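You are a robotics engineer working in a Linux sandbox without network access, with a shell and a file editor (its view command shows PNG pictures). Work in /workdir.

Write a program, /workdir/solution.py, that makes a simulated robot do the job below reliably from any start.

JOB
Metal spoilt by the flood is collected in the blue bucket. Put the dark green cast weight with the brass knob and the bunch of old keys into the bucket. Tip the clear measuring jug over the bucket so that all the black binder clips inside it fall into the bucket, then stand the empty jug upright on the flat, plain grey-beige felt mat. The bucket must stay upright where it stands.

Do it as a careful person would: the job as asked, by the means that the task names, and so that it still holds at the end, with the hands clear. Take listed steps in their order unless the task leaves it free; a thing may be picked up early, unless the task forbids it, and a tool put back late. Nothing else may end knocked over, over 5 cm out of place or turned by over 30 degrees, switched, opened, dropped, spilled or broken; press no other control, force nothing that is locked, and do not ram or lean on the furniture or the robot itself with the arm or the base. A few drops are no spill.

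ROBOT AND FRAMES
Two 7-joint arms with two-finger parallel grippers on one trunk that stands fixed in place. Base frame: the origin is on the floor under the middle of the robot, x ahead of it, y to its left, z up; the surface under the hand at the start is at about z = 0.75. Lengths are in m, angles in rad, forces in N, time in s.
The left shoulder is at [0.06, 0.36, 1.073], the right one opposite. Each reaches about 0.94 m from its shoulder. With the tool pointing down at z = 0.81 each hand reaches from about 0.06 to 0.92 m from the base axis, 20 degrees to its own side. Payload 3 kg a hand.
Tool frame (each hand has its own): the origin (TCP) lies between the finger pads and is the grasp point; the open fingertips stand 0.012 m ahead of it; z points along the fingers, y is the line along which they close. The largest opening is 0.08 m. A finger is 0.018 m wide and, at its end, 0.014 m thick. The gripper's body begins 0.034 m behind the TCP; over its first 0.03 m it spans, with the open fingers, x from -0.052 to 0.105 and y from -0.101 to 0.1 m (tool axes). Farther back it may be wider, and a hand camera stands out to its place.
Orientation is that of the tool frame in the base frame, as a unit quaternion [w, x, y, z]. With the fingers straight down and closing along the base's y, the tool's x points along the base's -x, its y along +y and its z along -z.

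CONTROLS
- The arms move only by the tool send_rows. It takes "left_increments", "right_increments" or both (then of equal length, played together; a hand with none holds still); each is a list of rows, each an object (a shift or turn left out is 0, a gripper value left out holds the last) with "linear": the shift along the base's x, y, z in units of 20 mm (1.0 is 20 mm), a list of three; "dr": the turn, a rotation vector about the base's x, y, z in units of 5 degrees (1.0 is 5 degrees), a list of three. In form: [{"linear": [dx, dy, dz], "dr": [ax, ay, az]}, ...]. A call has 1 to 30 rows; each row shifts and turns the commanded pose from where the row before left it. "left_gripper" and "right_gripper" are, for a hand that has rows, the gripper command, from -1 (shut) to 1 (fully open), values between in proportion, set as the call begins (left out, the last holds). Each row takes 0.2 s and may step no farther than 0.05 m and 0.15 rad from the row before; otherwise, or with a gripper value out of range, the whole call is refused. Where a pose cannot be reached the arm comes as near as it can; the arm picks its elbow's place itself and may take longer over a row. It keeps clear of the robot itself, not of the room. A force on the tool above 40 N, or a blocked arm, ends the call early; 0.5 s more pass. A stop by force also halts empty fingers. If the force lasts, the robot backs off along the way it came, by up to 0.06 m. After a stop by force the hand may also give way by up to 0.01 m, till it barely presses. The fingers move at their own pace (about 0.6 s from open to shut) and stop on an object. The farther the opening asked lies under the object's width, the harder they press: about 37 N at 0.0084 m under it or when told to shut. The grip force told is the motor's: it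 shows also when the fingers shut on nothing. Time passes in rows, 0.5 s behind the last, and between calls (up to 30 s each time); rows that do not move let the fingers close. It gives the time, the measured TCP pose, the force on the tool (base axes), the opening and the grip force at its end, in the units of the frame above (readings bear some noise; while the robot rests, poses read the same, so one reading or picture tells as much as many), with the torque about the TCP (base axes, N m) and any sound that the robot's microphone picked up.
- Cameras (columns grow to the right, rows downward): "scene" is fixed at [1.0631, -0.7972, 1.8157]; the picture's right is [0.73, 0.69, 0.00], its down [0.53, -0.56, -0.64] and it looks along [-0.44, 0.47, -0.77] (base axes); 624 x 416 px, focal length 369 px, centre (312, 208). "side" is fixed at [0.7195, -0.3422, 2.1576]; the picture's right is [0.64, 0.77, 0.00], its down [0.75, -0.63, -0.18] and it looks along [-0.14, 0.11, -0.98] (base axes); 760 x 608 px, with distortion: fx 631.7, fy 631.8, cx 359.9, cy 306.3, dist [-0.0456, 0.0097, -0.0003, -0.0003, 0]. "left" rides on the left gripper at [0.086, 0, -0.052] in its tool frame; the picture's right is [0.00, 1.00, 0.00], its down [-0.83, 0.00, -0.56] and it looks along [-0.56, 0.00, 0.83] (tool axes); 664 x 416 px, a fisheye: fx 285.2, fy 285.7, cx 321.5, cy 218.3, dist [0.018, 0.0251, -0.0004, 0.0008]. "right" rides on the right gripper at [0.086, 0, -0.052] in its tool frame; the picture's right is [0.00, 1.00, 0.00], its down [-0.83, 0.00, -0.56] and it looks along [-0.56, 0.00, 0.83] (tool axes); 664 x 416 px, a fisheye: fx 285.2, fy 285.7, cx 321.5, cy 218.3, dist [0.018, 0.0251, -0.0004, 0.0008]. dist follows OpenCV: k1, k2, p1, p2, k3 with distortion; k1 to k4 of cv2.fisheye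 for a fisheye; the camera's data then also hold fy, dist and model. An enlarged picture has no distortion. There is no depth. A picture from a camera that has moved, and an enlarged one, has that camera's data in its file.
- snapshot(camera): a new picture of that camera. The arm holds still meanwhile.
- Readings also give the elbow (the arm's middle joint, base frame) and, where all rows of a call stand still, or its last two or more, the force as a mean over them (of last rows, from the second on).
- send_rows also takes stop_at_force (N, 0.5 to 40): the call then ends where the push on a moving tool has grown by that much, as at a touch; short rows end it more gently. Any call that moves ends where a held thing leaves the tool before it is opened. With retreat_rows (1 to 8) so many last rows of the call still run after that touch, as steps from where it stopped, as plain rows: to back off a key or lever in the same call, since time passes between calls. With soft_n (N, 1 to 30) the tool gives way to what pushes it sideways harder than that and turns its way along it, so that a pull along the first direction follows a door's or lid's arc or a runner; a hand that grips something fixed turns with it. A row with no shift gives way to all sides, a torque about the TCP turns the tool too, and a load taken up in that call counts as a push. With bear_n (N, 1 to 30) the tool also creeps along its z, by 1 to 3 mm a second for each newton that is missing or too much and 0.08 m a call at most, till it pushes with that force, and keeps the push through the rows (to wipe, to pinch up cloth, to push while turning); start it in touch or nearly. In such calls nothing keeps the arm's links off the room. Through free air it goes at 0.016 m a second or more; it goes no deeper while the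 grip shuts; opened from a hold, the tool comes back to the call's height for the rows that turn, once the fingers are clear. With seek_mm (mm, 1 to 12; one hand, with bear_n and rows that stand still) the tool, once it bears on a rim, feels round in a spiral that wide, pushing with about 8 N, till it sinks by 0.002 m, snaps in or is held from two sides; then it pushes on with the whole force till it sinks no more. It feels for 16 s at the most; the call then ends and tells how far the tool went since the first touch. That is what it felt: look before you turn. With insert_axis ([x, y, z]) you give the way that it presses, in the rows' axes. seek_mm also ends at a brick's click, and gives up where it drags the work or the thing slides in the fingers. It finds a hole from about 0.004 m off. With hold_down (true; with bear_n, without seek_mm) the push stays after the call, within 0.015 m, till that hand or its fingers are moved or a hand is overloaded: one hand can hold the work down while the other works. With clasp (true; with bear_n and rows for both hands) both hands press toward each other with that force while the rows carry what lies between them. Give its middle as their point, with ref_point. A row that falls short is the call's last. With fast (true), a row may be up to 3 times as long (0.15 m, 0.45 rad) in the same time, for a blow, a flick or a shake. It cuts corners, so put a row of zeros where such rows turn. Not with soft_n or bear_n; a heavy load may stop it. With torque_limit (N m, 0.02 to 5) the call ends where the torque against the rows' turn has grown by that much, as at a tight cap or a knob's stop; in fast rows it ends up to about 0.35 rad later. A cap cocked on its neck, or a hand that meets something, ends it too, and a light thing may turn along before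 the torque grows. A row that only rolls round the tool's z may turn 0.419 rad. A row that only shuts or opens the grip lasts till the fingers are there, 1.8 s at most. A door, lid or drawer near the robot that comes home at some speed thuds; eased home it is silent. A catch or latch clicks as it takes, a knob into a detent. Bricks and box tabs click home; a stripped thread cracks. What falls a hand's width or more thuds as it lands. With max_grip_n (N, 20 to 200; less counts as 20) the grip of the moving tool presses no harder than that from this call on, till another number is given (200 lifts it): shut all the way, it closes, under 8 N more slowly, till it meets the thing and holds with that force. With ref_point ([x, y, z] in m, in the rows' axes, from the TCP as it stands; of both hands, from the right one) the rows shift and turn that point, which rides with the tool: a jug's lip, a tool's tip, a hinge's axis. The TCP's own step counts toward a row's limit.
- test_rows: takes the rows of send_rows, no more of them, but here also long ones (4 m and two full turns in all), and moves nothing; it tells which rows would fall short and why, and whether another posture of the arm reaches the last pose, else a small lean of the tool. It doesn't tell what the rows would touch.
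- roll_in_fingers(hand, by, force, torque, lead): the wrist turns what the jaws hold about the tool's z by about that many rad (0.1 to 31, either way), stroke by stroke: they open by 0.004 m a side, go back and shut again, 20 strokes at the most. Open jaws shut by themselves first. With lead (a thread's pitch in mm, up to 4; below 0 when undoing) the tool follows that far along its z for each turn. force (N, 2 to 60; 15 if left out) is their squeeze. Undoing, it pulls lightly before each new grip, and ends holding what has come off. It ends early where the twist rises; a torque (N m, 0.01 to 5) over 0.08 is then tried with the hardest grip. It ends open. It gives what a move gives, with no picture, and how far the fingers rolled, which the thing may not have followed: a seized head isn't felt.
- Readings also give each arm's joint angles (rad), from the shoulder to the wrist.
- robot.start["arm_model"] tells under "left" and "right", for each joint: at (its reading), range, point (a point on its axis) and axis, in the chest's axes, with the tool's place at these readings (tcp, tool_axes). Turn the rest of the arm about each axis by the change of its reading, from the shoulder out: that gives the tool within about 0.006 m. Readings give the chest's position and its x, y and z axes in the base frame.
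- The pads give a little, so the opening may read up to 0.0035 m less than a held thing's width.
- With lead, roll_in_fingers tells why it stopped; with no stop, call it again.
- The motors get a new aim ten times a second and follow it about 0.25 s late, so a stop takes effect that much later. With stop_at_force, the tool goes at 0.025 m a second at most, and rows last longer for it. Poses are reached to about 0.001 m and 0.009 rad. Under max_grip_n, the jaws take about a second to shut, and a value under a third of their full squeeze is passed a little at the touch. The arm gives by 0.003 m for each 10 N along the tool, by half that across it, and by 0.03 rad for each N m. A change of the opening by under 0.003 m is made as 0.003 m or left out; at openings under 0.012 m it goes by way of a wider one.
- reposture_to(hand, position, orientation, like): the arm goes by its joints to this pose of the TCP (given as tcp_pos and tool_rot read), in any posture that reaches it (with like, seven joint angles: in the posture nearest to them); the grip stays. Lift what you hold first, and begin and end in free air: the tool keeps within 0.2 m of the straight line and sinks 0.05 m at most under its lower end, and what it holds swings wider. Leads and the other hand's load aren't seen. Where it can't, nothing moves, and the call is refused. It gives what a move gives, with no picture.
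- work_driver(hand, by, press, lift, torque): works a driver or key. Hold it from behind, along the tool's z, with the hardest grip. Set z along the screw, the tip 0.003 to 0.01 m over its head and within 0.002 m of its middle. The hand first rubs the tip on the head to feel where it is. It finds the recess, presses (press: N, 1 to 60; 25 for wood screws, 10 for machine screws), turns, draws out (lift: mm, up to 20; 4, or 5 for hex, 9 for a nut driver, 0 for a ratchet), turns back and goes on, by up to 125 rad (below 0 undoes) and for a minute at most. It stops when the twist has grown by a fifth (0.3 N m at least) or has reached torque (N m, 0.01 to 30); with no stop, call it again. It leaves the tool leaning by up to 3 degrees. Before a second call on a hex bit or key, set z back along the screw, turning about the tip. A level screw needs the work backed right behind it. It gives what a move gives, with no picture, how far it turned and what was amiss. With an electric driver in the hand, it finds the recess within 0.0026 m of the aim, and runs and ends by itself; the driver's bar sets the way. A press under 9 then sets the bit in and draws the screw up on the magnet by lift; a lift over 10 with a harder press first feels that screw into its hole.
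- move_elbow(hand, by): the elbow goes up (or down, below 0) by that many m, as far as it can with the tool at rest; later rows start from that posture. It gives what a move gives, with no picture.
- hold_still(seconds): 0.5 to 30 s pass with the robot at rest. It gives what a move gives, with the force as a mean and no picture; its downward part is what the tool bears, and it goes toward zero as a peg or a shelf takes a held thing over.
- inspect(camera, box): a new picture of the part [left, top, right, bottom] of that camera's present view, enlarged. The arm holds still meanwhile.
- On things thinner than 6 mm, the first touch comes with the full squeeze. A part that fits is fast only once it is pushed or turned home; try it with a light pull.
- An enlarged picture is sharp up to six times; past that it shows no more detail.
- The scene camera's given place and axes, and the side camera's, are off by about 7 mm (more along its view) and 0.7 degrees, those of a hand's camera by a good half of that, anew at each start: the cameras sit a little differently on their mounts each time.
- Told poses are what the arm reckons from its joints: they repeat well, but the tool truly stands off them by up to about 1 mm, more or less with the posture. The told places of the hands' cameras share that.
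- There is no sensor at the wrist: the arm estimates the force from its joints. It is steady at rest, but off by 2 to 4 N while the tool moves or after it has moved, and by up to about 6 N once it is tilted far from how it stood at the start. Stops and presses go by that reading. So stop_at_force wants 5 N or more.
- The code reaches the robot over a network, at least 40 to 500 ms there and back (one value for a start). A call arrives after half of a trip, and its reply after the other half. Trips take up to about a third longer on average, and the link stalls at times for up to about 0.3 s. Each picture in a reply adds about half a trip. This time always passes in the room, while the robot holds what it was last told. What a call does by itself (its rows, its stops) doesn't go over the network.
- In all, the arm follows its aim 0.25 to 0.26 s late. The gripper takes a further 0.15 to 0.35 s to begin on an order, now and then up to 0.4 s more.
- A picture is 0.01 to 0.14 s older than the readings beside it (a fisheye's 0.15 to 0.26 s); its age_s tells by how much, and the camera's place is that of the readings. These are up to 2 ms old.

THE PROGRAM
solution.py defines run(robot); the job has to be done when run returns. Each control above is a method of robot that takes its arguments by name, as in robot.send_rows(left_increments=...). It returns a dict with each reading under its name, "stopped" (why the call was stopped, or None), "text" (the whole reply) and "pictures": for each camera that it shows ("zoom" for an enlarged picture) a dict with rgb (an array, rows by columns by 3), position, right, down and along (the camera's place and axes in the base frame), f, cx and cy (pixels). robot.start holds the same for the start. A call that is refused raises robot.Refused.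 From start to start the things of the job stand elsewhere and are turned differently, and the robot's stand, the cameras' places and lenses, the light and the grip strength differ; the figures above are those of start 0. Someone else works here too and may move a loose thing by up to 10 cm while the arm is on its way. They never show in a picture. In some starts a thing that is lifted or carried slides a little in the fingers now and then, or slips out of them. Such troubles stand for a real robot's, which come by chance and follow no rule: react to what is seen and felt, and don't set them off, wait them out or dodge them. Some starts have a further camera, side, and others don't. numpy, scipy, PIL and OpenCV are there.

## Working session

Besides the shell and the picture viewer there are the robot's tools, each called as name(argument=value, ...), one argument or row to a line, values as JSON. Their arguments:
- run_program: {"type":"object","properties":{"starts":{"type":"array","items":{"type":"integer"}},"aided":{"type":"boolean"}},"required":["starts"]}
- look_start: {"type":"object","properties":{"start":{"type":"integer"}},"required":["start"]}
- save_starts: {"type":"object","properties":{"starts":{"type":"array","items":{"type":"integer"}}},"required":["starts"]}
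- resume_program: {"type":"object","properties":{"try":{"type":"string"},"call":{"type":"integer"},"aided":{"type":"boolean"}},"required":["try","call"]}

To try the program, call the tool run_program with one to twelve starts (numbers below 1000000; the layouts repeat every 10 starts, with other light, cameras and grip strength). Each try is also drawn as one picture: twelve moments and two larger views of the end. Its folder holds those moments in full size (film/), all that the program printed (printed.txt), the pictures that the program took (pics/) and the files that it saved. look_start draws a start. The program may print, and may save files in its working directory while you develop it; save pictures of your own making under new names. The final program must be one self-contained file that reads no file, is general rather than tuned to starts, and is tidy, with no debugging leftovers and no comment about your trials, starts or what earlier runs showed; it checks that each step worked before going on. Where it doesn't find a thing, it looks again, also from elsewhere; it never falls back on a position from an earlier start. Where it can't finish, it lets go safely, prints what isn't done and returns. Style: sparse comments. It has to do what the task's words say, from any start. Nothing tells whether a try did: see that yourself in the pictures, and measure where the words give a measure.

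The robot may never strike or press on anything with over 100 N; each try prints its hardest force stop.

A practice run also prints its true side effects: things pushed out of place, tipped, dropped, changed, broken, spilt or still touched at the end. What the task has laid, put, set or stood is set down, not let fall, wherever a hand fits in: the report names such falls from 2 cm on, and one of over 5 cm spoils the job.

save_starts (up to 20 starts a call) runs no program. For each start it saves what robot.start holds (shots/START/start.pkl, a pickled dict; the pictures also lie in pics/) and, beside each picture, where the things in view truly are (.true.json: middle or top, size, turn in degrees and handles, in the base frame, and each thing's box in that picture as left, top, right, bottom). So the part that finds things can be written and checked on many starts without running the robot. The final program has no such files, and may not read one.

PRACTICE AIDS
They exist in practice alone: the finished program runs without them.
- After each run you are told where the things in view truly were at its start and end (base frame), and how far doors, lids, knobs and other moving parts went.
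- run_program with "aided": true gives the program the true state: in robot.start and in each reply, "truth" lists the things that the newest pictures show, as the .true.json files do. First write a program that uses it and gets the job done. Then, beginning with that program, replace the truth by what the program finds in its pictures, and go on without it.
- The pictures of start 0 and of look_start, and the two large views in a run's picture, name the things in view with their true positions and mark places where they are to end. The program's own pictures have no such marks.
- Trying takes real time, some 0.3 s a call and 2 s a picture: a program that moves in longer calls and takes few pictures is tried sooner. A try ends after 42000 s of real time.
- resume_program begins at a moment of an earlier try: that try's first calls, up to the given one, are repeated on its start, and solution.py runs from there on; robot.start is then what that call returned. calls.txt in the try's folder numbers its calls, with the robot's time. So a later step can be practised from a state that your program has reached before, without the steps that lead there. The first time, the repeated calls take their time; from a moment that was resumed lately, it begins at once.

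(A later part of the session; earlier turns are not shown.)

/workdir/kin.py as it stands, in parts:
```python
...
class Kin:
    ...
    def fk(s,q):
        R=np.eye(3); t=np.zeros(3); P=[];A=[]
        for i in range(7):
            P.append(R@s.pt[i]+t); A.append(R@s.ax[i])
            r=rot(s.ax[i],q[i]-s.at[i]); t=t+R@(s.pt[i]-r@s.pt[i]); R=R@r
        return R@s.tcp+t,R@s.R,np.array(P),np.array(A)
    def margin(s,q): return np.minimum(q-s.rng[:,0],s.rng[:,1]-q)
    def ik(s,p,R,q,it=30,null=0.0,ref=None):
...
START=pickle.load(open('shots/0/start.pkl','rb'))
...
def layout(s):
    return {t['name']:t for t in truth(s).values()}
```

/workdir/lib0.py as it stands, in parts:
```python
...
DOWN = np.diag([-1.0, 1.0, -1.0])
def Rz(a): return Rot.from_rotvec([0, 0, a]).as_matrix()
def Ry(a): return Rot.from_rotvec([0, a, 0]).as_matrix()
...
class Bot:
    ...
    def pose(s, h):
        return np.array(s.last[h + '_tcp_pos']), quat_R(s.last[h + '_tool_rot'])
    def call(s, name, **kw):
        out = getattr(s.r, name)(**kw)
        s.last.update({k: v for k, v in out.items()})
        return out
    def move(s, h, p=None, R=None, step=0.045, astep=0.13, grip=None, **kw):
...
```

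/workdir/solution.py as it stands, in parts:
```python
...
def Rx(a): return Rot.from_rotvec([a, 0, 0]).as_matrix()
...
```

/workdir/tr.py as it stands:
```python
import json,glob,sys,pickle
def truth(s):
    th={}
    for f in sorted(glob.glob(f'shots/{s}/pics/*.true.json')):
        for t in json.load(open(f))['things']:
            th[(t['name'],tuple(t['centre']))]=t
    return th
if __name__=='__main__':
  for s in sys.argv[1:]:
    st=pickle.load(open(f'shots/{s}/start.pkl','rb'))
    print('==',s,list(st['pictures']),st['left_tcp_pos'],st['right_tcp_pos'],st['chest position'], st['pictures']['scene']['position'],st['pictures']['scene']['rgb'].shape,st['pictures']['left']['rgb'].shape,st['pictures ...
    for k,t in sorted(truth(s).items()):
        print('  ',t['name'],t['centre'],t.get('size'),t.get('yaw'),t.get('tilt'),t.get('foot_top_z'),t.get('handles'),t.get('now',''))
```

View /workdir/v/a.png

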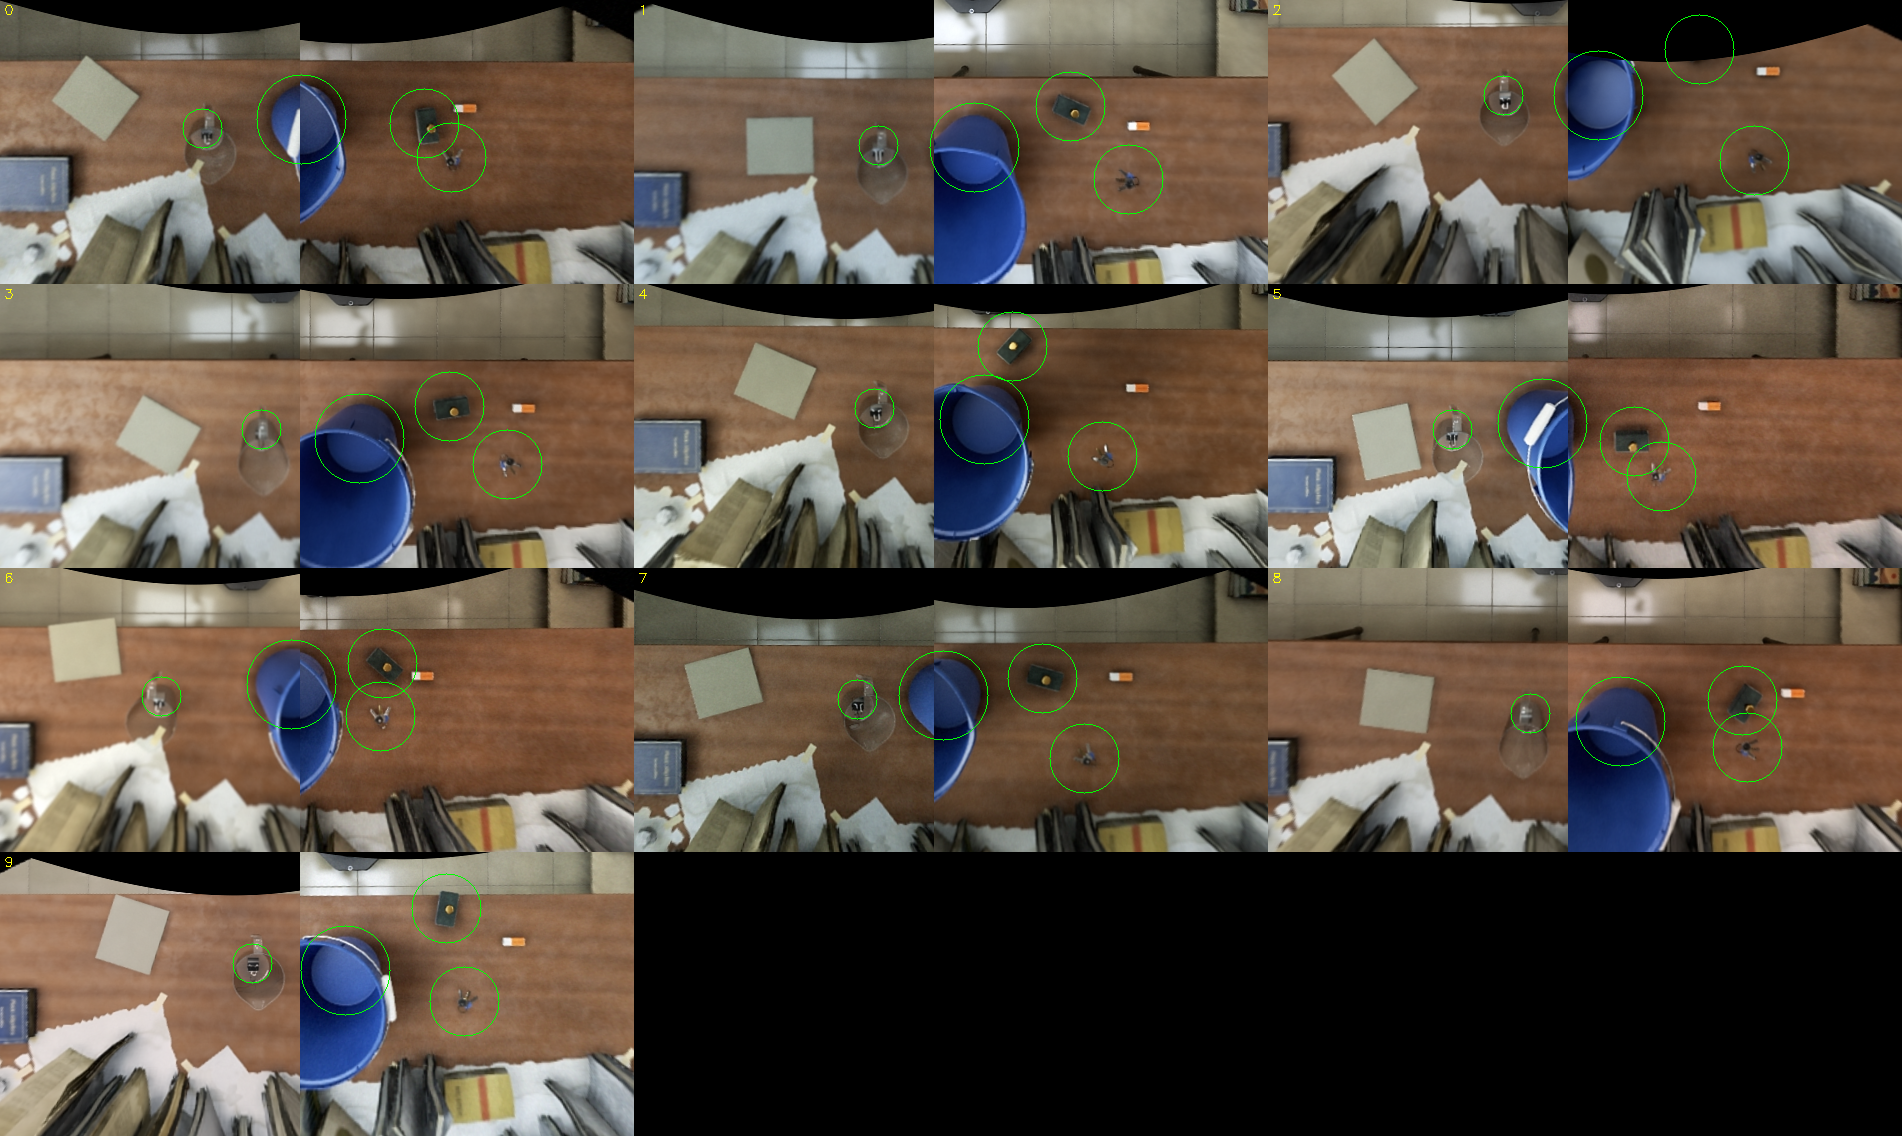

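```bash
cd /workdir; cat lib0.py > solution.py; cat >> solution.py <<'E'
def tk(b,name='bunch of keys'):
    l=[t for t in b.last['truth'] if t['name']==name]
    return l[0] if l else None
def run(robot):
    b = Bot(robot); d=np.radians
    k=tk(b); home=np.array(k['centre'])+[0,0.08,0]; yaw0=d(180)
    b.move('left',[k['centre'][0],k['centre'][1],0.9],Rz(d(k['yaw']+180))@DOWN); b.call('snapshot',camera='left')
    for gam,u,v,z in [(0,-.004,0,.7625),(0,-.004,0,.7615),(0,0,0,.7625),(0,-.008,0,.7625),(0,-.012,0,.7625),(0,.005,0,.7625),(0,0.012,0,.7625),(0,-0.02,0,.7625),(30,-.006,0,.7625),(-30,-.006,0,.7625),(55,-.008,0,.7625),(-55,-.008,0,.7625),(90,0,0,.7625),(15,-.005,0,.7625),(-15,-.005,0,.7625),(0,-.004,0,.764)]:
        k=tk(b); Q=Rz(d(k['yaw'])); c=np.array(k['centre'])+Q@[u,v,0]
        R=Rz(d(k['yaw']+180+gam))@DOWN
        b.move('left',[c[0],c[1],0.80],R,grip=1)
        b.move('left',[c[0],c[1],z],R,step=0.012); b.move('left',[c[0],c[1],z],R)
        o=b.call('send_rows',left_increments=[{}],left_gripper=-1); k1=tk(b)
        s='g%d u%.3f z%.4f: z %.4f w %.4f Fz %.1f tilt %d dyaw %d'%(gam,u,z,o['left_tcp_pos'][2],o['left_gripper_width'],o['left_force'][2],k1['tilt'],k1['yaw']-k['yaw'])
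        o=b.move('left',[c[0],c[1],0.785],R); k1=tk(b)
        s+=' | up w %.4f tilt %d dz %.4f'%(o['left_gripper_width'],k1['tilt'],k1['centre'][2]-o['left_tcp_pos'][2])
        o=b.call('send_rows',left_increments=[{'linear':[1.5,1.5,.3]},{'linear':[-1.5,-1.5,-.3]}]*8); k1=tk(b)
        s+=' | shake w %.4f tilt %d dz %.4f %s'%(o['left_gripper_width'],k1['tilt'],k1['centre'][2]-o['left_tcp_pos'][2],(o['stopped'] or '')[:60])
        print(s)
        Rh=Rz(d(gam))@DOWN
        b.move('left',[home[0],home[1],0.78],Rh); b.move('left',[home[0],home[1],0.767],Rh)
        b.call('send_rows',left_increments=[{}],left_gripper=1)
        b.move('left',[home[0],home[1],0.80],Rh)
E
```

```text
(no output)
```

run_program(
  starts=[10,20],
  aided=true,
)

```text
start 10: the program ran to its end; ended at 238 s after 162 calls; force stops 1, the hardest at 40 N; side effects: none; picture: runs/008_start10/film.png
truly, at the start (base frame, m): bench weight middle [0.62, 0.373, 0.777], turned 7.0 degrees; bucket middle [0.608, 0.004, 0.882], turned -14.0 degrees; bunch of keys middle [0.722, 0.453, 0.753], turned -178.0 degrees; measuring jug middle [0.635, -0.292, 0.822], turned 180.0 degrees; binder clip middle [0.667, -0.292, 0.762], turned -90.0 degrees; binder clip middle [0.643, -0.292, 0.778], turned -90.0 degrees; pressing felt middle [0.544, -0.621, 0.752], turned 52.0 degrees; bucket handle middle [0.576, -0.125, 0.988], turned to 93.0 degrees (shut 93.0, open -93.0)
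truly, at the end (base frame, m): bench weight middle [0.62, 0.373, 0.777], turned 7.0 degrees; bucket middle [0.608, 0.004, 0.882], turned -14.0 degrees; bunch of keys middle [0.708, 0.533, 0.753], turned -157.0 degrees; measuring jug middle [0.635, -0.292, 0.822], turned 180.0 degrees; binder clip middle [0.667, -0.292, 0.762], turned -90.0 degrees; binder clip middle [0.643, -0.292, 0.778], turned -90.0 degrees; pressing felt middle [0.544, -0.621, 0.752], turned 52.0 degrees; eraser middle [0.57, 0.488, 0.756], turned -90.0 degrees; fanned book middle [0.98, 0.438, 0.853], turned -71.0 degrees; toppled book middle [1.018, 0.625, 0.765], turned -174.0 degrees; bucket handle middle [0.576, -0.125, 0.988], turned to 93.0 degrees (shut 93.0, open -93.0)
truly, parts that move: bucket handle turns from 93 (shut) to -93 (open) degrees: 93 at the start, 93 to 93 on the way, 93 at the end
g0 u-0.004 z0.7625: z 0.7627 w 0.0494 Fz 2.0 tilt 0 dyaw 0 | up w 0.0494 tilt 0 dz -0.0098 | shake w 0.0494 tilt 0 dz -0.0091 
g0 u-0.004 z0.7615: z 0.7629 w 0.0496 Fz 4.9 tilt 0 dyaw 0 | up w 0.0496 tilt 0 dz -0.0095 | shake w 0.0496 tilt 0 dz -0.0096 
g0 u0.000 z0.7625: z 0.7629 w 0.0496 Fz 3.8 tilt 0 dyaw -1 | up w 0.0496 tilt 1 dz -0.0099 | shake w 0.0496 tilt 0 dz -0.0091 
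g0 u-0.008 z0.7625: z 0.7628 w 0.0496 Fz 0.1 tilt 0 dyaw -360 | up w 0.0496 tilt 1 dz -0.0090 | shake w 0.0000 tilt 0 dz -0.0342 stopped in row 12 (left hand): the held thing left the tool;
g0 u-0.012 z0.7625: z 0.7628 w 0.0000 Fz 5.6 tilt 0 dyaw -13 | up w 0.0000 tilt 0 dz -0.0303 | shake w 0.0000 tilt 0 dz -0.0293 
g0 u0.005 z0.7625: z 0.7628 w 0.0496 Fz 3.8 tilt 1 dyaw -2 | up w 0.0496 tilt 1 dz -0.0090 | shake w 0.0000 tilt 0 dz -0.0316 stopped in row 4 (left hand): the held thing left the tool; 
g0 u0.012 z0.7625: z 0.7636 w 0.0587 Fz 4.0 tilt 1 dyaw 6 | up w 0.0000 tilt 0 dz -0.0307 | shake w 0.0000 tilt 0 dz -0.0296 
g0 u-0.020 z0.7625: z 0.7629 w 0.0000 Fz 1.5 tilt 0 dyaw -13 | up w 0.0000 tilt 0 dz -0.0316 | shake w 0.0000 tilt 0 dz -0.0321 
g30 u-0.006 z0.7625: z 0.7646 w 0.0355 Fz 8.5 tilt 0 dyaw -3 | up w 0.0355 tilt 1 dz -0.0114 | shake w 0.0355 tilt 1 dz -0.0118 
g-30 u-0.006 z0.7625: z 0.7694 w 0.0000 Fz 17.2 tilt 0 dyaw -4 | up w 0.0000 tilt 0 dz -0.0218 | shake w 0.0000 tilt 0 dz -0.0214 
g55 u-0.008 z0.7625: z 0.7650 w 0.0426 Fz 11.2 tilt 0 dyaw 2 | up w 0.0426 tilt 1 dz -0.0111 | shake w 0.0426 tilt 1 dz -0.0116 
g-55 u-0.008 z0.7625: z 0.7694 w 0.0000 Fz 17.5 tilt 1 dyaw 314 | up w 0.0000 tilt 0 dz -0.0217 | shake w 0.0000 tilt 0 dz -0.0229 
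g90 u0.000 z0.7625: z 0.7629 w 0.0688 Fz 3.1 tilt 0 dyaw 0 | up w 0.0688 tilt 1 dz -0.0094 | shake w 0.0688 tilt 1 dz -0.0095 
g15 u-0.005 z0.7625: z 0.7628 w 0.0488 Fz 4.0 tilt 0 dyaw -357 | up w 0.0488 tilt 0 dz -0.0087 | shake w 0.0000 tilt 0 dz -0.0326 stopped in row 5 (left hand): the held thing left the tool; 
g-15 u-0.005 z0.7625: z 0.7629 w 0.0441 Fz 5.5 tilt 0 dyaw 6 | up w 0.0441 tilt 0 dz -0.0091 | shake w 0.0441 tilt 0 dz -0.0096 
g0 u-0.004 z0.7640: z 0.7642 w 0.0429 Fz 0.7 tilt 0 dyaw 26 | up w 0.0429 tilt 0 dz -0.0112 | shake w 0.0426 tilt 4 dz -0.0122

start 20: the program ran to its end; ended at 270 s after 162 calls; force stops 2, the hardest at 40 N; side effects: none; picture: runs/008_start20/film.png
truly, at the start (base frame, m): bench weight middle [0.62, 0.373, 0.777], turned 7.0 degrees; bucket middle [0.608, 0.004, 0.882], turned -14.0 degrees; bunch of keys middle [0.722, 0.453, 0.753], turned -178.0 degrees; measuring jug middle [0.635, -0.292, 0.822], turned 180.0 degrees; binder clip middle [0.667, -0.292, 0.762], turned -90.0 degrees; binder clip middle [0.643, -0.292, 0.778], turned -90.0 degrees; pressing felt middle [0.544, -0.621, 0.752], turned 52.0 degrees; bucket handle middle [0.576, -0.125, 0.988], turned to 93.0 degrees (shut 93.0, open -93.0)
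truly, at the end (base frame, m): bench weight middle [0.62, 0.373, 0.777], turned 7.0 degrees; bucket middle [0.608, 0.004, 0.882], turned -14.0 degrees; bunch of keys middle [0.719, 0.541, 0.753], turned -179.0 degrees; measuring jug middle [0.635, -0.292, 0.822], turned 180.0 degrees; binder clip middle [0.667, -0.292, 0.762], turned -90.0 degrees; binder clip middle [0.643, -0.292, 0.778], turned -90.0 degrees; pressing felt middle [0.544, -0.621, 0.752], turned 52.0 degrees; eraser middle [0.57, 0.488, 0.756], turned -90.0 degrees; fanned book middle [0.98, 0.438, 0.853], turned -71.0 degrees; toppled book middle [1.018, 0.625, 0.765], turned -174.0 degrees; bucket handle middle [0.576, -0.125, 0.988], turned to 93.0 degrees (shut 93.0, open -93.0)
truly, parts that move: bucket handle turns from 93 (shut) to -93 (open) degrees: 93 at the start, 93 to 93 on the way, 93 at the end
g0 u-0.004 z0.7625: z 0.7623 w 0.0497 Fz 0.0 tilt 0 dyaw 0 | up w 0.0497 tilt 0 dz -0.0090 | shake w 0.0497 tilt 0 dz -0.0088 
g0 u-0.004 z0.7615: z 0.7625 w 0.0497 Fz 5.8 tilt 0 dyaw 0 | up w 0.0497 tilt 1 dz -0.0086 | shake w 0.0497 tilt 1 dz -0.0089 
g0 u0.000 z0.7625: z 0.7623 w 0.0497 Fz 0.5 tilt 0 dyaw 0 | up w 0.0497 tilt 0 dz -0.0092 | shake w 0.0497 tilt 1 dz -0.0091 
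g0 u-0.008 z0.7625: z 0.7628 w 0.0497 Fz -1.1 tilt 0 dyaw 0 | up w 0.0497 tilt 0 dz -0.0095 | shake w 0.0493 tilt 0 dz -0.0092 
g0 u-0.012 z0.7625: z 0.7626 w 0.0432 Fz 2.8 tilt 0 dyaw 18 | up w 0.0428 tilt 1 dz -0.0095 | shake w 0.0428 tilt 1 dz -0.0090 
g0 u0.005 z0.7625: z 0.7628 w 0.0497 Fz -0.9 tilt 1 dyaw -1 | up w 0.0497 tilt 0 dz -0.0093 | shake w 0.0497 tilt 0 dz -0.0098 
g0 u0.012 z0.7625: z 0.7623 w 0.0497 Fz 0.5 tilt 0 dyaw -2 | up w 0.0497 tilt 1 dz -0.0084 | shake w 0.0497 tilt 1 dz -0.0087 
g0 u-0.020 z0.7625: z 0.7625 w 0.0000 Fz -1.7 tilt 0 dyaw -5 | up w 0.0000 tilt 0 dz -0.0312 | shake w 0.0000 tilt 0 dz -0.0316 
g30 u-0.006 z0.7625: z 0.7645 w 0.0356 Fz 9.9 tilt 0 dyaw -2 | up w 0.0356 tilt 0 dz -0.0114 | shake w 0.0356 tilt 0 dz -0.0108 
g-30 u-0.006 z0.7625: z 0.7694 w 0.0310 Fz 13.4 tilt 11 dyaw -3 | up w 0.0000 tilt 0 dz -0.0232 | shake w 0.0000 tilt 0 dz -0.0226 
g55 u-0.008 z0.7625: z 0.7644 w 0.0425 Fz 7.6 tilt 0 dyaw -358 | up w 0.0425 tilt 1 dz -0.0114 | shake w 0.0425 tilt 1 dz -0.0110 
g-55 u-0.008 z0.7625: z 0.7689 w 0.0000 Fz 14.3 tilt 0 dyaw 320 | up w 0.0000 tilt 0 dz -0.0234 | shake w 0.0000 tilt 0 dz -0.0242 
g90 u0.000 z0.7625: z 0.7626 w 0.0688 Fz 1.5 tilt 0 dyaw 0 | up w 0.0688 tilt 0 dz -0.0085 | shake w 0.0688 tilt 0 dz -0.0089 
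g15 u-0.005 z0.7625: z 0.7627 w 0.0490 Fz 0.0 tilt 0 dyaw 3 | up w 0.0490 tilt 0 dz -0.0095 | shake w 0.0490 tilt 0 dz -0.0093 
g-15 u-0.005 z0.7625: z 0.7623 w 0.0490 Fz 0.2 tilt 0 dyaw 356 | up w 0.0490 tilt 0 dz -0.0090 | shake w 0.0490 tilt 0 dz -0.0093 
g0 u-0.004 z0.7640: z 0.7644 w 0.0360 Fz 0.6 tilt 0 dyaw 0 | up w 0.0360 tilt 1 dz -0.0115 | shake w 0.0356 tilt 1 dz -0.0115
```

```bash
cd /workdir
cat lib0.py > solution.py; cat >> solution.py <<'E'
def tk(b,name):
    l=[t for t in b.last['truth'] if t['name']==name]
    return l[0] if l else None
def rel(b,h,name):
    t=tk(b,name); p,R=b.pose(h)
    return '%s t%d w%.1f%s'%(np.round((np.array(t['centre'])-p)@R*1000).astype(int),t['tilt'],1000*b.last[h+'_gripper_width'],' STOP@%.3f '%p[2]+b.last['stopped'][11:60] if b.last['stopped'] else '')
def cyc(b,h,name,p,R,side):
    b.move(h,p+[0,0,.08],R,grip=1); b.move(h,p,R,step=.02)
    b.call('send_rows',**{h+'_increments':[{}],h+'_gripper':-1}); s=[rel(b,h,name)]
    for dp in ([0,0,.03],[0,0,.1],[0,0,.3],[-.05,side*.1,.3],[0,0,.3],[0,0,.02]):
        o=b.move(h,p+dp,R); r=rel(b,h,name)
        s.append(r)
        if o['stopped']: break
    else:
        b.move(h,p+[0,0,.001],R)
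    b.call('send_rows',**{h+'_increments':[{}],h+'_gripper':1}); b.move(h,p+[0,0,.1],R)
    print(name[:5],'%.0fs'%b.last['time_s'],s[0],'->',s[-1], len(s))
def run(robot):
    b = Bot(robot); d=np.radians
    for i in range(3):
        w=tk(b,'bench weight')
        if w is None or w['tilt']>5: print('weight',w); break
        y=(w['yaw']+90)%180-90
        cyc(b,'left','bench weight',np.array([*w['centre'][:2],.797]),Rz(d(y))@DOWN,1)
    b.move('left',[.45,.5,1.2])
    for i in range(3):
        j=tk(b,'measuring jug')
        if j is None or j['tilt']>5: print('jug',j); break
        Q=Rz(d(j['yaw']+180))
        cyc(b,'right','measuring jug',np.array([*j['centre'][:2],.878])+Q@[.015-.092,0,0],Q@Ry(-d(20))@DOWN,-1)
E
```

```text
(no output)
```

run_program(
  starts=[0,10,20,11,13,17],
  aided=true,
)

```text
start 0: the program ran to its end; ended at 98 s after 64 calls; force stops 0; side effects: none; picture: runs/009_start0/film.png
truly, at the start (base frame, m): bench weight middle [0.62, 0.373, 0.777], turned 7.0 degrees; bucket middle [0.608, 0.004, 0.882], turned -14.0 degrees; bunch of keys middle [0.722, 0.453, 0.753], turned -178.0 degrees; measuring jug middle [0.635, -0.292, 0.822], turned 180.0 degrees; binder clip middle [0.667, -0.292, 0.762], turned -90.0 degrees; binder clip middle [0.643, -0.292, 0.778], turned -90.0 degrees; pressing felt middle [0.544, -0.621, 0.752], turned 52.0 degrees; bucket handle middle [0.576, -0.125, 0.988], turned to 93.0 degrees (shut 93.0, open -93.0)
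truly, at the end (base frame, m): bench weight middle [0.626, 0.37, 0.777], turned 7.0 degrees; bucket middle [0.608, 0.004, 0.882], turned -14.0 degrees; bunch of keys middle [0.722, 0.453, 0.753], turned -178.0 degrees; measuring jug middle [0.632, -0.293, 0.822], turned -180.0 degrees; binder clip middle [0.667, -0.293, 0.762], turned -91.0 degrees; binder clip middle [0.639, -0.288, 0.775], turned -86.0 degrees; pressing felt middle [0.544, -0.621, 0.752], turned 52.0 degrees; bucket handle middle [0.576, -0.125, 0.988], turned to 93.0 degrees (shut 93.0, open -93.0)
truly, parts that move: bucket handle turns from 93 (shut) to -93 (open) degrees: 93 at the start, 93 to 93 on the way, 93 at the end
bench 11s [-1  0 20] t0 w23.4 -> [ -2  -3 121] t0 w0.0 STOP@0.898 row 2 (left hand): the held thing left the tool;  3
bench 30s [ 0  1 19] t0 w23.4 -> [ 1  1 24] t0 w23.4 7
bench 41s [-1  0 20] t0 w23.4 -> [ -2  -1 234] t0 w0.0 STOP@1.011 row 3 (left hand): the held thing left the tool;  4
measu 64s [-53   0  78] t0 w22.0 -> [-53   0  78] t0 w22.0 7
measu 80s [-54   0  79] t0 w22.0 -> [-45   0  84] t6 w22.0 7
measu 98s [-54   0  77] t0 w22.0 -> [-54   0  78] t0 w22.0 7

start 10: the program ran to its end; ended at 101 s after 69 calls; force stops 0; side effects: none; picture: runs/009_start10/film.png
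truly, at the start (base frame, m): bench weight middle [0.62, 0.373, 0.777], turned 7.0 degrees; bucket middle [0.608, 0.004, 0.882], turned -14.0 degrees; bunch of keys middle [0.722, 0.453, 0.753], turned -178.0 degrees; measuring jug middle [0.635, -0.292, 0.822], turned 180.0 degrees; binder clip middle [0.667, -0.292, 0.762], turned -90.0 degrees; binder clip middle [0.643, -0.292, 0.778], turned -90.0 degrees; pressing felt middle [0.544, -0.621, 0.752], turned 52.0 degrees; bucket handle middle [0.576, -0.125, 0.988], turned to 93.0 degrees (shut 93.0, open -93.0)
truly, at the end (base frame, m): bench weight middle [0.501, 0.394, 0.777], turned 7.0 degrees; bucket middle [0.608, 0.004, 0.882], turned -14.0 degrees; bunch of keys middle [0.722, 0.453, 0.753], turned -178.0 degrees; measuring jug middle [0.628, -0.294, 0.822], turned 179.0 degrees; binder clip middle [0.662, -0.295, 0.762], turned -91.0 degrees; binder clip middle [0.633, -0.295, 0.774], turned -91.0 degrees; pressing felt middle [0.544, -0.621, 0.752], turned 52.0 degrees; bucket handle middle [0.576, -0.125, 0.988], turned to 93.0 degrees (shut 93.0, open -93.0)
truly, parts that move: bucket handle turns from 93 (shut) to -93 (open) degrees: 93 at the start, 93 to 93 on the way, 93 at the end
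bench 19s [97  2 20] t0 w0.0 -> [97  2 40] t0 w0.0 7
bench 37s [ 0  0 20] t0 w23.6 -> [ 0  1 20] t0 w23.4 7
bench 48s [ 0  1 19] t0 w23.6 -> [ 20  35 320] t0 w0.0 STOP@1.097 row 5 (left hand): the held thing left the tool;  4
measu 69s [-53   0  79] t0 w21.9 -> [-49  -1  81] t3 w21.9 7
measu 84s [-54   0  78] t0 w21.9 -> [-48   0  82] t5 w21.9 7
measu 101s [-54   0  77] t0 w21.9 -> [-47  -1  81] t4 w21.9 7

start 20: the program ran to its end; ended at 116 s after 73 calls; force stops 0; side effects: none; picture: runs/009_start20/film.png
truly, at the start (base frame, m): bench weight middle [0.62, 0.373, 0.777], turned 7.0 degrees; bucket middle [0.608, 0.004, 0.882], turned -14.0 degrees; bunch of keys middle [0.722, 0.453, 0.753], turned -178.0 degrees; measuring jug middle [0.635, -0.292, 0.822], turned 180.0 degrees; binder clip middle [0.667, -0.292, 0.762], turned -90.0 degrees; binder clip middle [0.643, -0.292, 0.778], turned -90.0 degrees; pressing felt middle [0.544, -0.621, 0.752], turned 52.0 degrees; bucket handle middle [0.576, -0.125, 0.988], turned to 93.0 degrees (shut 93.0, open -93.0)
truly, at the end (base frame, m): bench weight middle [0.718, 0.371, 0.777], turned 6.0 degrees; bucket middle [0.608, 0.004, 0.882], turned -14.0 degrees; bunch of keys middle [0.722, 0.453, 0.753], turned -178.0 degrees; measuring jug middle [0.632, -0.293, 0.822], turned 180.0 degrees; binder clip middle [0.667, -0.293, 0.762], turned -90.0 degrees; binder clip middle [0.639, -0.293, 0.775], turned -90.0 degrees; pressing felt middle [0.544, -0.621, 0.752], turned 52.0 degrees; bucket handle middle [0.576, -0.125, 0.988], turned to 93.0 degrees (shut 93.0, open -93.0)
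truly, parts that move: bucket handle turns from 93 (shut) to -93 (open) degrees: 93 at the start, 93 to 93 on the way, 93 at the end
bench 20s [-96 -13  20] t0 w0.0 -> [-96 -13  41] t0 w0.0 7
bench 38s [-1  0 20] t0 w23.4 -> [-1  0 20] t0 w23.4 7
bench 56s [-1 -1 20] t0 w23.4 -> [-1 -1 20] t0 w23.4 7
measu 78s [-54   1  78] t0 w22.0 -> [-53   1  78] t1 w22.0 7
measu 98s [-54   1  78] t0 w22.0 -> [-53   0  79] t0 w22.0 7
measu 116s [-53   0  79] t0 w22.0 -> [-53   0  78] t0 w22.0 7

start 11: the program ran to its end; ended at 101 s after 61 calls; force stops 0; side effects: none; picture: runs/009_start11/film.png
truly, at the start (base frame, m): bench weight middle [0.569, 0.41, 0.777], turned -114.0 degrees; bucket middle [0.694, 0.121, 0.882], turned 52.0 degrees; bunch of keys middle [0.787, 0.582, 0.753], turned -97.0 degrees; measuring jug middle [0.685, -0.168, 0.822], turned 180.0 degrees; binder clip middle [0.717, -0.168, 0.762], turned -90.0 degrees; binder clip middle [0.694, -0.168, 0.778], turned -90.0 degrees; pressing felt middle [0.685, -0.462, 0.752], turned 92.0 degrees
truly, at the end (base frame, m): bench weight middle [0.569, 0.412, 0.777], turned -113.0 degrees; bucket middle [0.694, 0.121, 0.882], turned 52.0 degrees; bunch of keys middle [0.787, 0.582, 0.753], turned -97.0 degrees; measuring jug middle [0.648, -0.164, 0.822], turned 175.0 degrees; binder clip middle [0.668, -0.169, 0.762], turned -79.0 degrees; binder clip middle [0.635, -0.178, 0.77], turned 3.0 degrees; pressing felt middle [0.685, -0.462, 0.752], turned 92.0 degrees; bucket handle middle [0.799, 0.039, 0.988], turned to 93.0 degrees (shut 93.0, open -93.0)
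truly, parts that move: bucket handle turns from 93 (shut) to -93 (open) degrees: 93 at the start, 93 to 93 on the way, 93 at the end
bench 21s [-1  0 20] t0 w23.3 -> [ 0  2 25] t6 w23.3 7
bench 29s [ 1  0 19] t0 w23.7 -> [ 0  0 51] t0 w0.0 STOP@0.828 row 1 (left hand): the held thing left the tool;  2
bench 48s [ 0  0 20] t0 w23.3 -> [ 0  0 40] t0 w0.0 STOP@0.817 row 7 (left hand): the held thing left the tool;  7
measu 70s [-53   0  79] t0 w21.8 -> [-50  -1  80] t3 w21.8 7
measu 79s [-54   0  79] t0 w21.8 -> [ 62 -24 136] t35 w0.0 STOP@0.979 row 2 (right hand): the held thing left the tool; 3
measu 100s [-53   1  78] t0 w21.8 -> [-49   0  80] t3 w21.8 7

start 13: the program ran to its end; ended at 69 s after 45 calls; force stops 0; side effects: water jug tipped; water jug was dropped, not set down; picture: runs/009_start13/film.png
truly, at the start (base frame, m): bench weight middle [0.616, 0.447, 0.777], turned 99.0 degrees; bucket middle [0.714, 0.178, 0.882], turned 141.0 degrees; bunch of keys middle [0.792, 0.622, 0.753], turned 34.0 degrees; measuring jug middle [0.685, -0.116, 0.822], turned 180.0 degrees; binder clip middle [0.717, -0.116, 0.762], turned -90.0 degrees; binder clip middle [0.694, -0.116, 0.778], turned -90.0 degrees; pressing felt middle [0.706, -0.422, 0.752], turned -120.0 degrees
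truly, at the end (base frame, m): bench weight middle [0.624, 0.452, 0.777], turned 99.0 degrees; bucket middle [0.714, 0.178, 0.882], turned 141.0 degrees; bunch of keys middle [0.792, 0.622, 0.753], turned 34.0 degrees; measuring jug middle [0.563, -0.209, 0.798], turned 139.0 degrees; binder clip middle [0.605, -0.174, 0.782], turned -41.0 degrees; binder clip middle [0.604, -0.189, 0.78], turned -149.0 degrees; pressing felt middle [0.706, -0.422, 0.752], turned -120.0 degrees; bucket handle middle [0.798, 0.281, 0.988], turned to 93.0 degrees (shut 93.0, open -93.0)
truly, parts that move: bucket handle turns from 93 (shut) to -93 (open) degrees: 93 at the start, 93 to 93 on the way, 93 at the end
bench 22s [ 0  0 20] t0 w23.6 -> [ 0  0 20] t1 w23.5 7
bench 30s [-1  0 21] t0 w23.5 -> [ 0  0 50] t0 w0.0 STOP@0.827 row 1 (left hand): the held thing left the tool;  2
bench 39s [ 0  0 20] t0 w23.6 -> [  3   7 122] t0 w0.0 STOP@0.898 row 2 (left hand): the held thing left the tool;  3
measu 60s [-53  -1  79] t0 w21.9 -> [-43   0  85] t7 w21.9 7
measu 69s [-53  -1  79] t0 w21.9 -> [ 88 -44 133] t54 w0.0 STOP@0.979 row 2 (right hand): the held thing left the tool; 3
jug {'name': 'measuring jug', 'centre': [0.563, -0.209, 0.798], 'size': [0.173, 0.12, 0.145], 'yaw': 139.0, 'tilt': 86, 'foot_top_z': [0.701, 0.896], 'handles': [[0.504, -0.167, 0.763]]}

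start 17: the program ran to its end; ended at 107 s after 63 calls; force stops 0; side effects: none; picture: runs/009_start17/film.png
truly, at the start (base frame, m): bench weight middle [0.582, 0.324, 0.777], turned 74.0 degrees; bucket middle [0.632, 0.029, 0.882], turned 1.0 degrees; bunch of keys middle [0.822, 0.45, 0.753], turned -137.0 degrees; measuring jug middle [0.645, -0.23, 0.822], turned -180.0 degrees; binder clip middle [0.677, -0.23, 0.762], turned -90.0 degrees; binder clip middle [0.654, -0.23, 0.778], turned -90.0 degrees; pressing felt middle [0.595, -0.629, 0.752], turned 106.0 degrees; bucket handle middle [0.635, -0.104, 0.988], turned to 93.0 degrees (shut 93.0, open -93.0)
truly, at the end (base frame, m): bench weight middle [0.53, 0.36, 0.777], turned 73.0 degrees; bucket middle [0.632, 0.029, 0.882], turned 1.0 degrees; bunch of keys middle [0.822, 0.45, 0.753], turned -137.0 degrees; measuring jug middle [0.613, -0.229, 0.822], turned -179.0 degrees; binder clip middle [0.612, -0.223, 0.762], turned -106.0 degrees; binder clip middle [0.614, -0.233, 0.762], turned -176.0 degrees; pressing felt middle [0.595, -0.629, 0.752], turned 106.0 degrees; bucket handle middle [0.635, -0.104, 0.988], turned to 93.0 degrees (shut 93.0, open -93.0)
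truly, parts that move: bucket handle turns from 93 (shut) to -93 (open) degrees: 93 at the start, 93 to 93 on the way, 93 at the end
bench 21s [-19  59  19] t0 w0.0 -> [-19  60  40] t0 w0.0 7
bench 31s [ 0  0 20] t0 w23.4 -> [ 0  1 53] t0 w0.0 STOP@0.831 row 1 (left hand): the held thing left the tool;  3
bench 52s [ 0  0 20] t0 w23.4 -> [ 0  0 20] t0 w23.4 7
measu 76s [-53   1  78] t0 w21.8 -> [-38   0  88] t10 w21.8 7
measu 96s [-53   0  79] t0 w21.8 -> [-53   0  79] t0 w21.8 7
measu 107s [-53   0  79] t0 w21.8 -> [ 52  -9 141] t28 w0.0 STOP@0.979 row 2 (right hand): the held thing left the tool; 3
```

```bash
cd /workdir
cat > t.py <<'E'
from kin import *
np.set_printoptions(precision=2,suppress=True,linewidth=200)
K=Kin(START,'right'); d=np.radians
from scipy.spatial.transform import Slerp
for az in (70,):
  for s in range(10):
    L=layout(s); J=np.array(L['measuring jug']['centre'])
    p=np.array([J[0]+.015-0.077,J[1],0.887]); q=K.at; R=Rz(d(az-90))@Rx(d(90))@DOWN
    S=Slerp([0,1],Rot.from_matrix([DOWN,R]))
    for f in np.linspace(0,1,12):
        q,e=K.ik(K.tcp*(1-f)+p*f,S(f).as_matrix(),q,it=15,null=1)
    x,Q,P,A=K.fk(q)
    print(s,q,'e %.4f m %.2f'%(e,K.margin(q).min()),P[3],P[4],P[4]-.12*A[5])
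E
python3 t.py
python3 - <<'E'
a=open('runs/009_start0/solution.py').read()
a=a[:a.index('def cyc')]+'''
def cyc(b,h,name,p,R,side,op=1):
    b.move(h,p-.05*R[:,2]+[0,0,.1],R,grip=op); b.move(h,p-.05*R[:,2],R)
    t0=rel(b,h,name); o=b.move(h,p,R,step=.02,stop_at_force=8); st=o['stopped']
    b.call('send_rows',**{h+'_increments':[{}],h+'_gripper':-1}); s=[rel(b,h,name)]; q=b.last[h+'_joint angles']
    if h=='right' and b.first: b.call('snapshot',camera='right'); b.call('snapshot',camera='scene'); b.first=False
    for dp in ([0,0,.03],[0,0,.1],[0,0,.3],[-.05,side*.1,.3],[0,0,.3],[0,0,.02]):
        if b.last[h+'_gripper_width']<.002: break
        o=b.move(h,p+dp,R); r=rel(b,h,name)
        s.append(r)
        if o['stopped']: break
    else:
        b.move(h,p+[0,0,.001],R)
    b.call('send_rows',**{h+'_increments':[{}],h+'_gripper':op}); b.move(h,b.pose(h)[0]-.05*R[:,2],R)
    print(name[:5],'%.0fs'%b.last['time_s'],st and 'TOUCH',s[0],'->',s[-1], len(s))
def run(robot):
    b = Bot(robot); d=np.radians; b.first=True
    for z in (.79,.772,.79,.772):
        w=tk(b,'bench weight')
        b.move('left',[*w['centre'][:2],.9]); b.move('left',[*w['centre'][:2],.87])
        w=tk(b,'bench weight')
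        if w is None or w['tilt']>5: print('weight',w); break
        y=(w['yaw']+90)%180-90
        cyc(b,'left','bench weight',np.array([*w['centre'][:2],z]),Rz(d(y))@DOWN,1)
    b.move('left',[.45,.5,1.2])
    for i in range(4):
        j=tk(b,'measuring jug')
        if j is None or j['tilt']>5: print('jug',j); break
        Q=Rz(d(j['yaw']+180))
        cyc(b,'right','measuring jug',np.array([*j['centre'][:2],.887])+Q@[.015-.076,0,0],Q@Rz(d(-15))@Rx(d(90))@DOWN,-1,op=0)
'''
open('solution.py','w').write(a)
E
```

```text
0 [-0.03  0.53 -0.25  2.29  1.71  1.66 -1.23] e 0.0000 m 0.74 [ 0.29 -0.39  1.3 ] [ 0.47 -0.48  0.97] [ 0.37 -0.44  0.93]
1 [ 0.07  0.58 -0.06  2.18  1.93  1.46 -1.2 ] e 0.0000 m 0.86 [ 0.3  -0.35  1.29] [ 0.52 -0.35  0.97] [ 0.42 -0.31  0.93]
2 [ 0.24  0.37 -0.3   2.63  1.9   1.62 -1.39] e 0.0000 m 0.41 [ 0.25 -0.34  1.34] [ 0.39 -0.38  0.97] [ 0.28 -0.34  0.95]
3 [ 0.13  0.58 -0.    2.16  2.02  1.39 -1.21] e 0.0000 m 0.85 [ 0.3  -0.33  1.29] [ 0.52 -0.3   0.97] [ 0.42 -0.26  0.93]
4 [ 0.14  0.48 -0.16  2.38  1.93  1.54 -1.28] e 0.0000 m 0.66 [ 0.28 -0.34  1.32] [ 0.47 -0.37  0.97] [ 0.36 -0.33  0.94]
5 [-0.16  0.64 -0.21  2.08  1.64  1.68 -1.13] e 0.0000 m 0.95 [ 0.31 -0.42  1.28] [ 0.52 -0.53  0.97] [ 0.42 -0.49  0.92]
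6 [-0.21  0.63 -0.33  2.13  1.52  1.8  -1.18] e 0.0000 m 0.91 [ 0.3  -0.44  1.28] [ 0.47 -0.6   0.97] [ 0.37 -0.56  0.92]
7 [ 0.05  0.52 -0.18  2.3   1.83  1.58 -1.23] e 0.0000 m 0.74 [ 0.29 -0.36  1.31] [ 0.48 -0.41  0.97] [ 0.38 -0.38  0.93]
8 [ 0.13  0.58  0.    2.16  2.02  1.39 -1.22] e 0.0000 m 0.84 [ 0.3  -0.33  1.29] [ 0.52 -0.3   0.97] [ 0.42 -0.26  0.93]
9 [ 0.24  0.43 -0.16  2.49  2.02  1.53 -1.33] e 0.0000 m 0.55 [ 0.26 -0.32  1.33] [ 0.43 -0.33  0.97] [ 0.32 -0.29  0.94]
```

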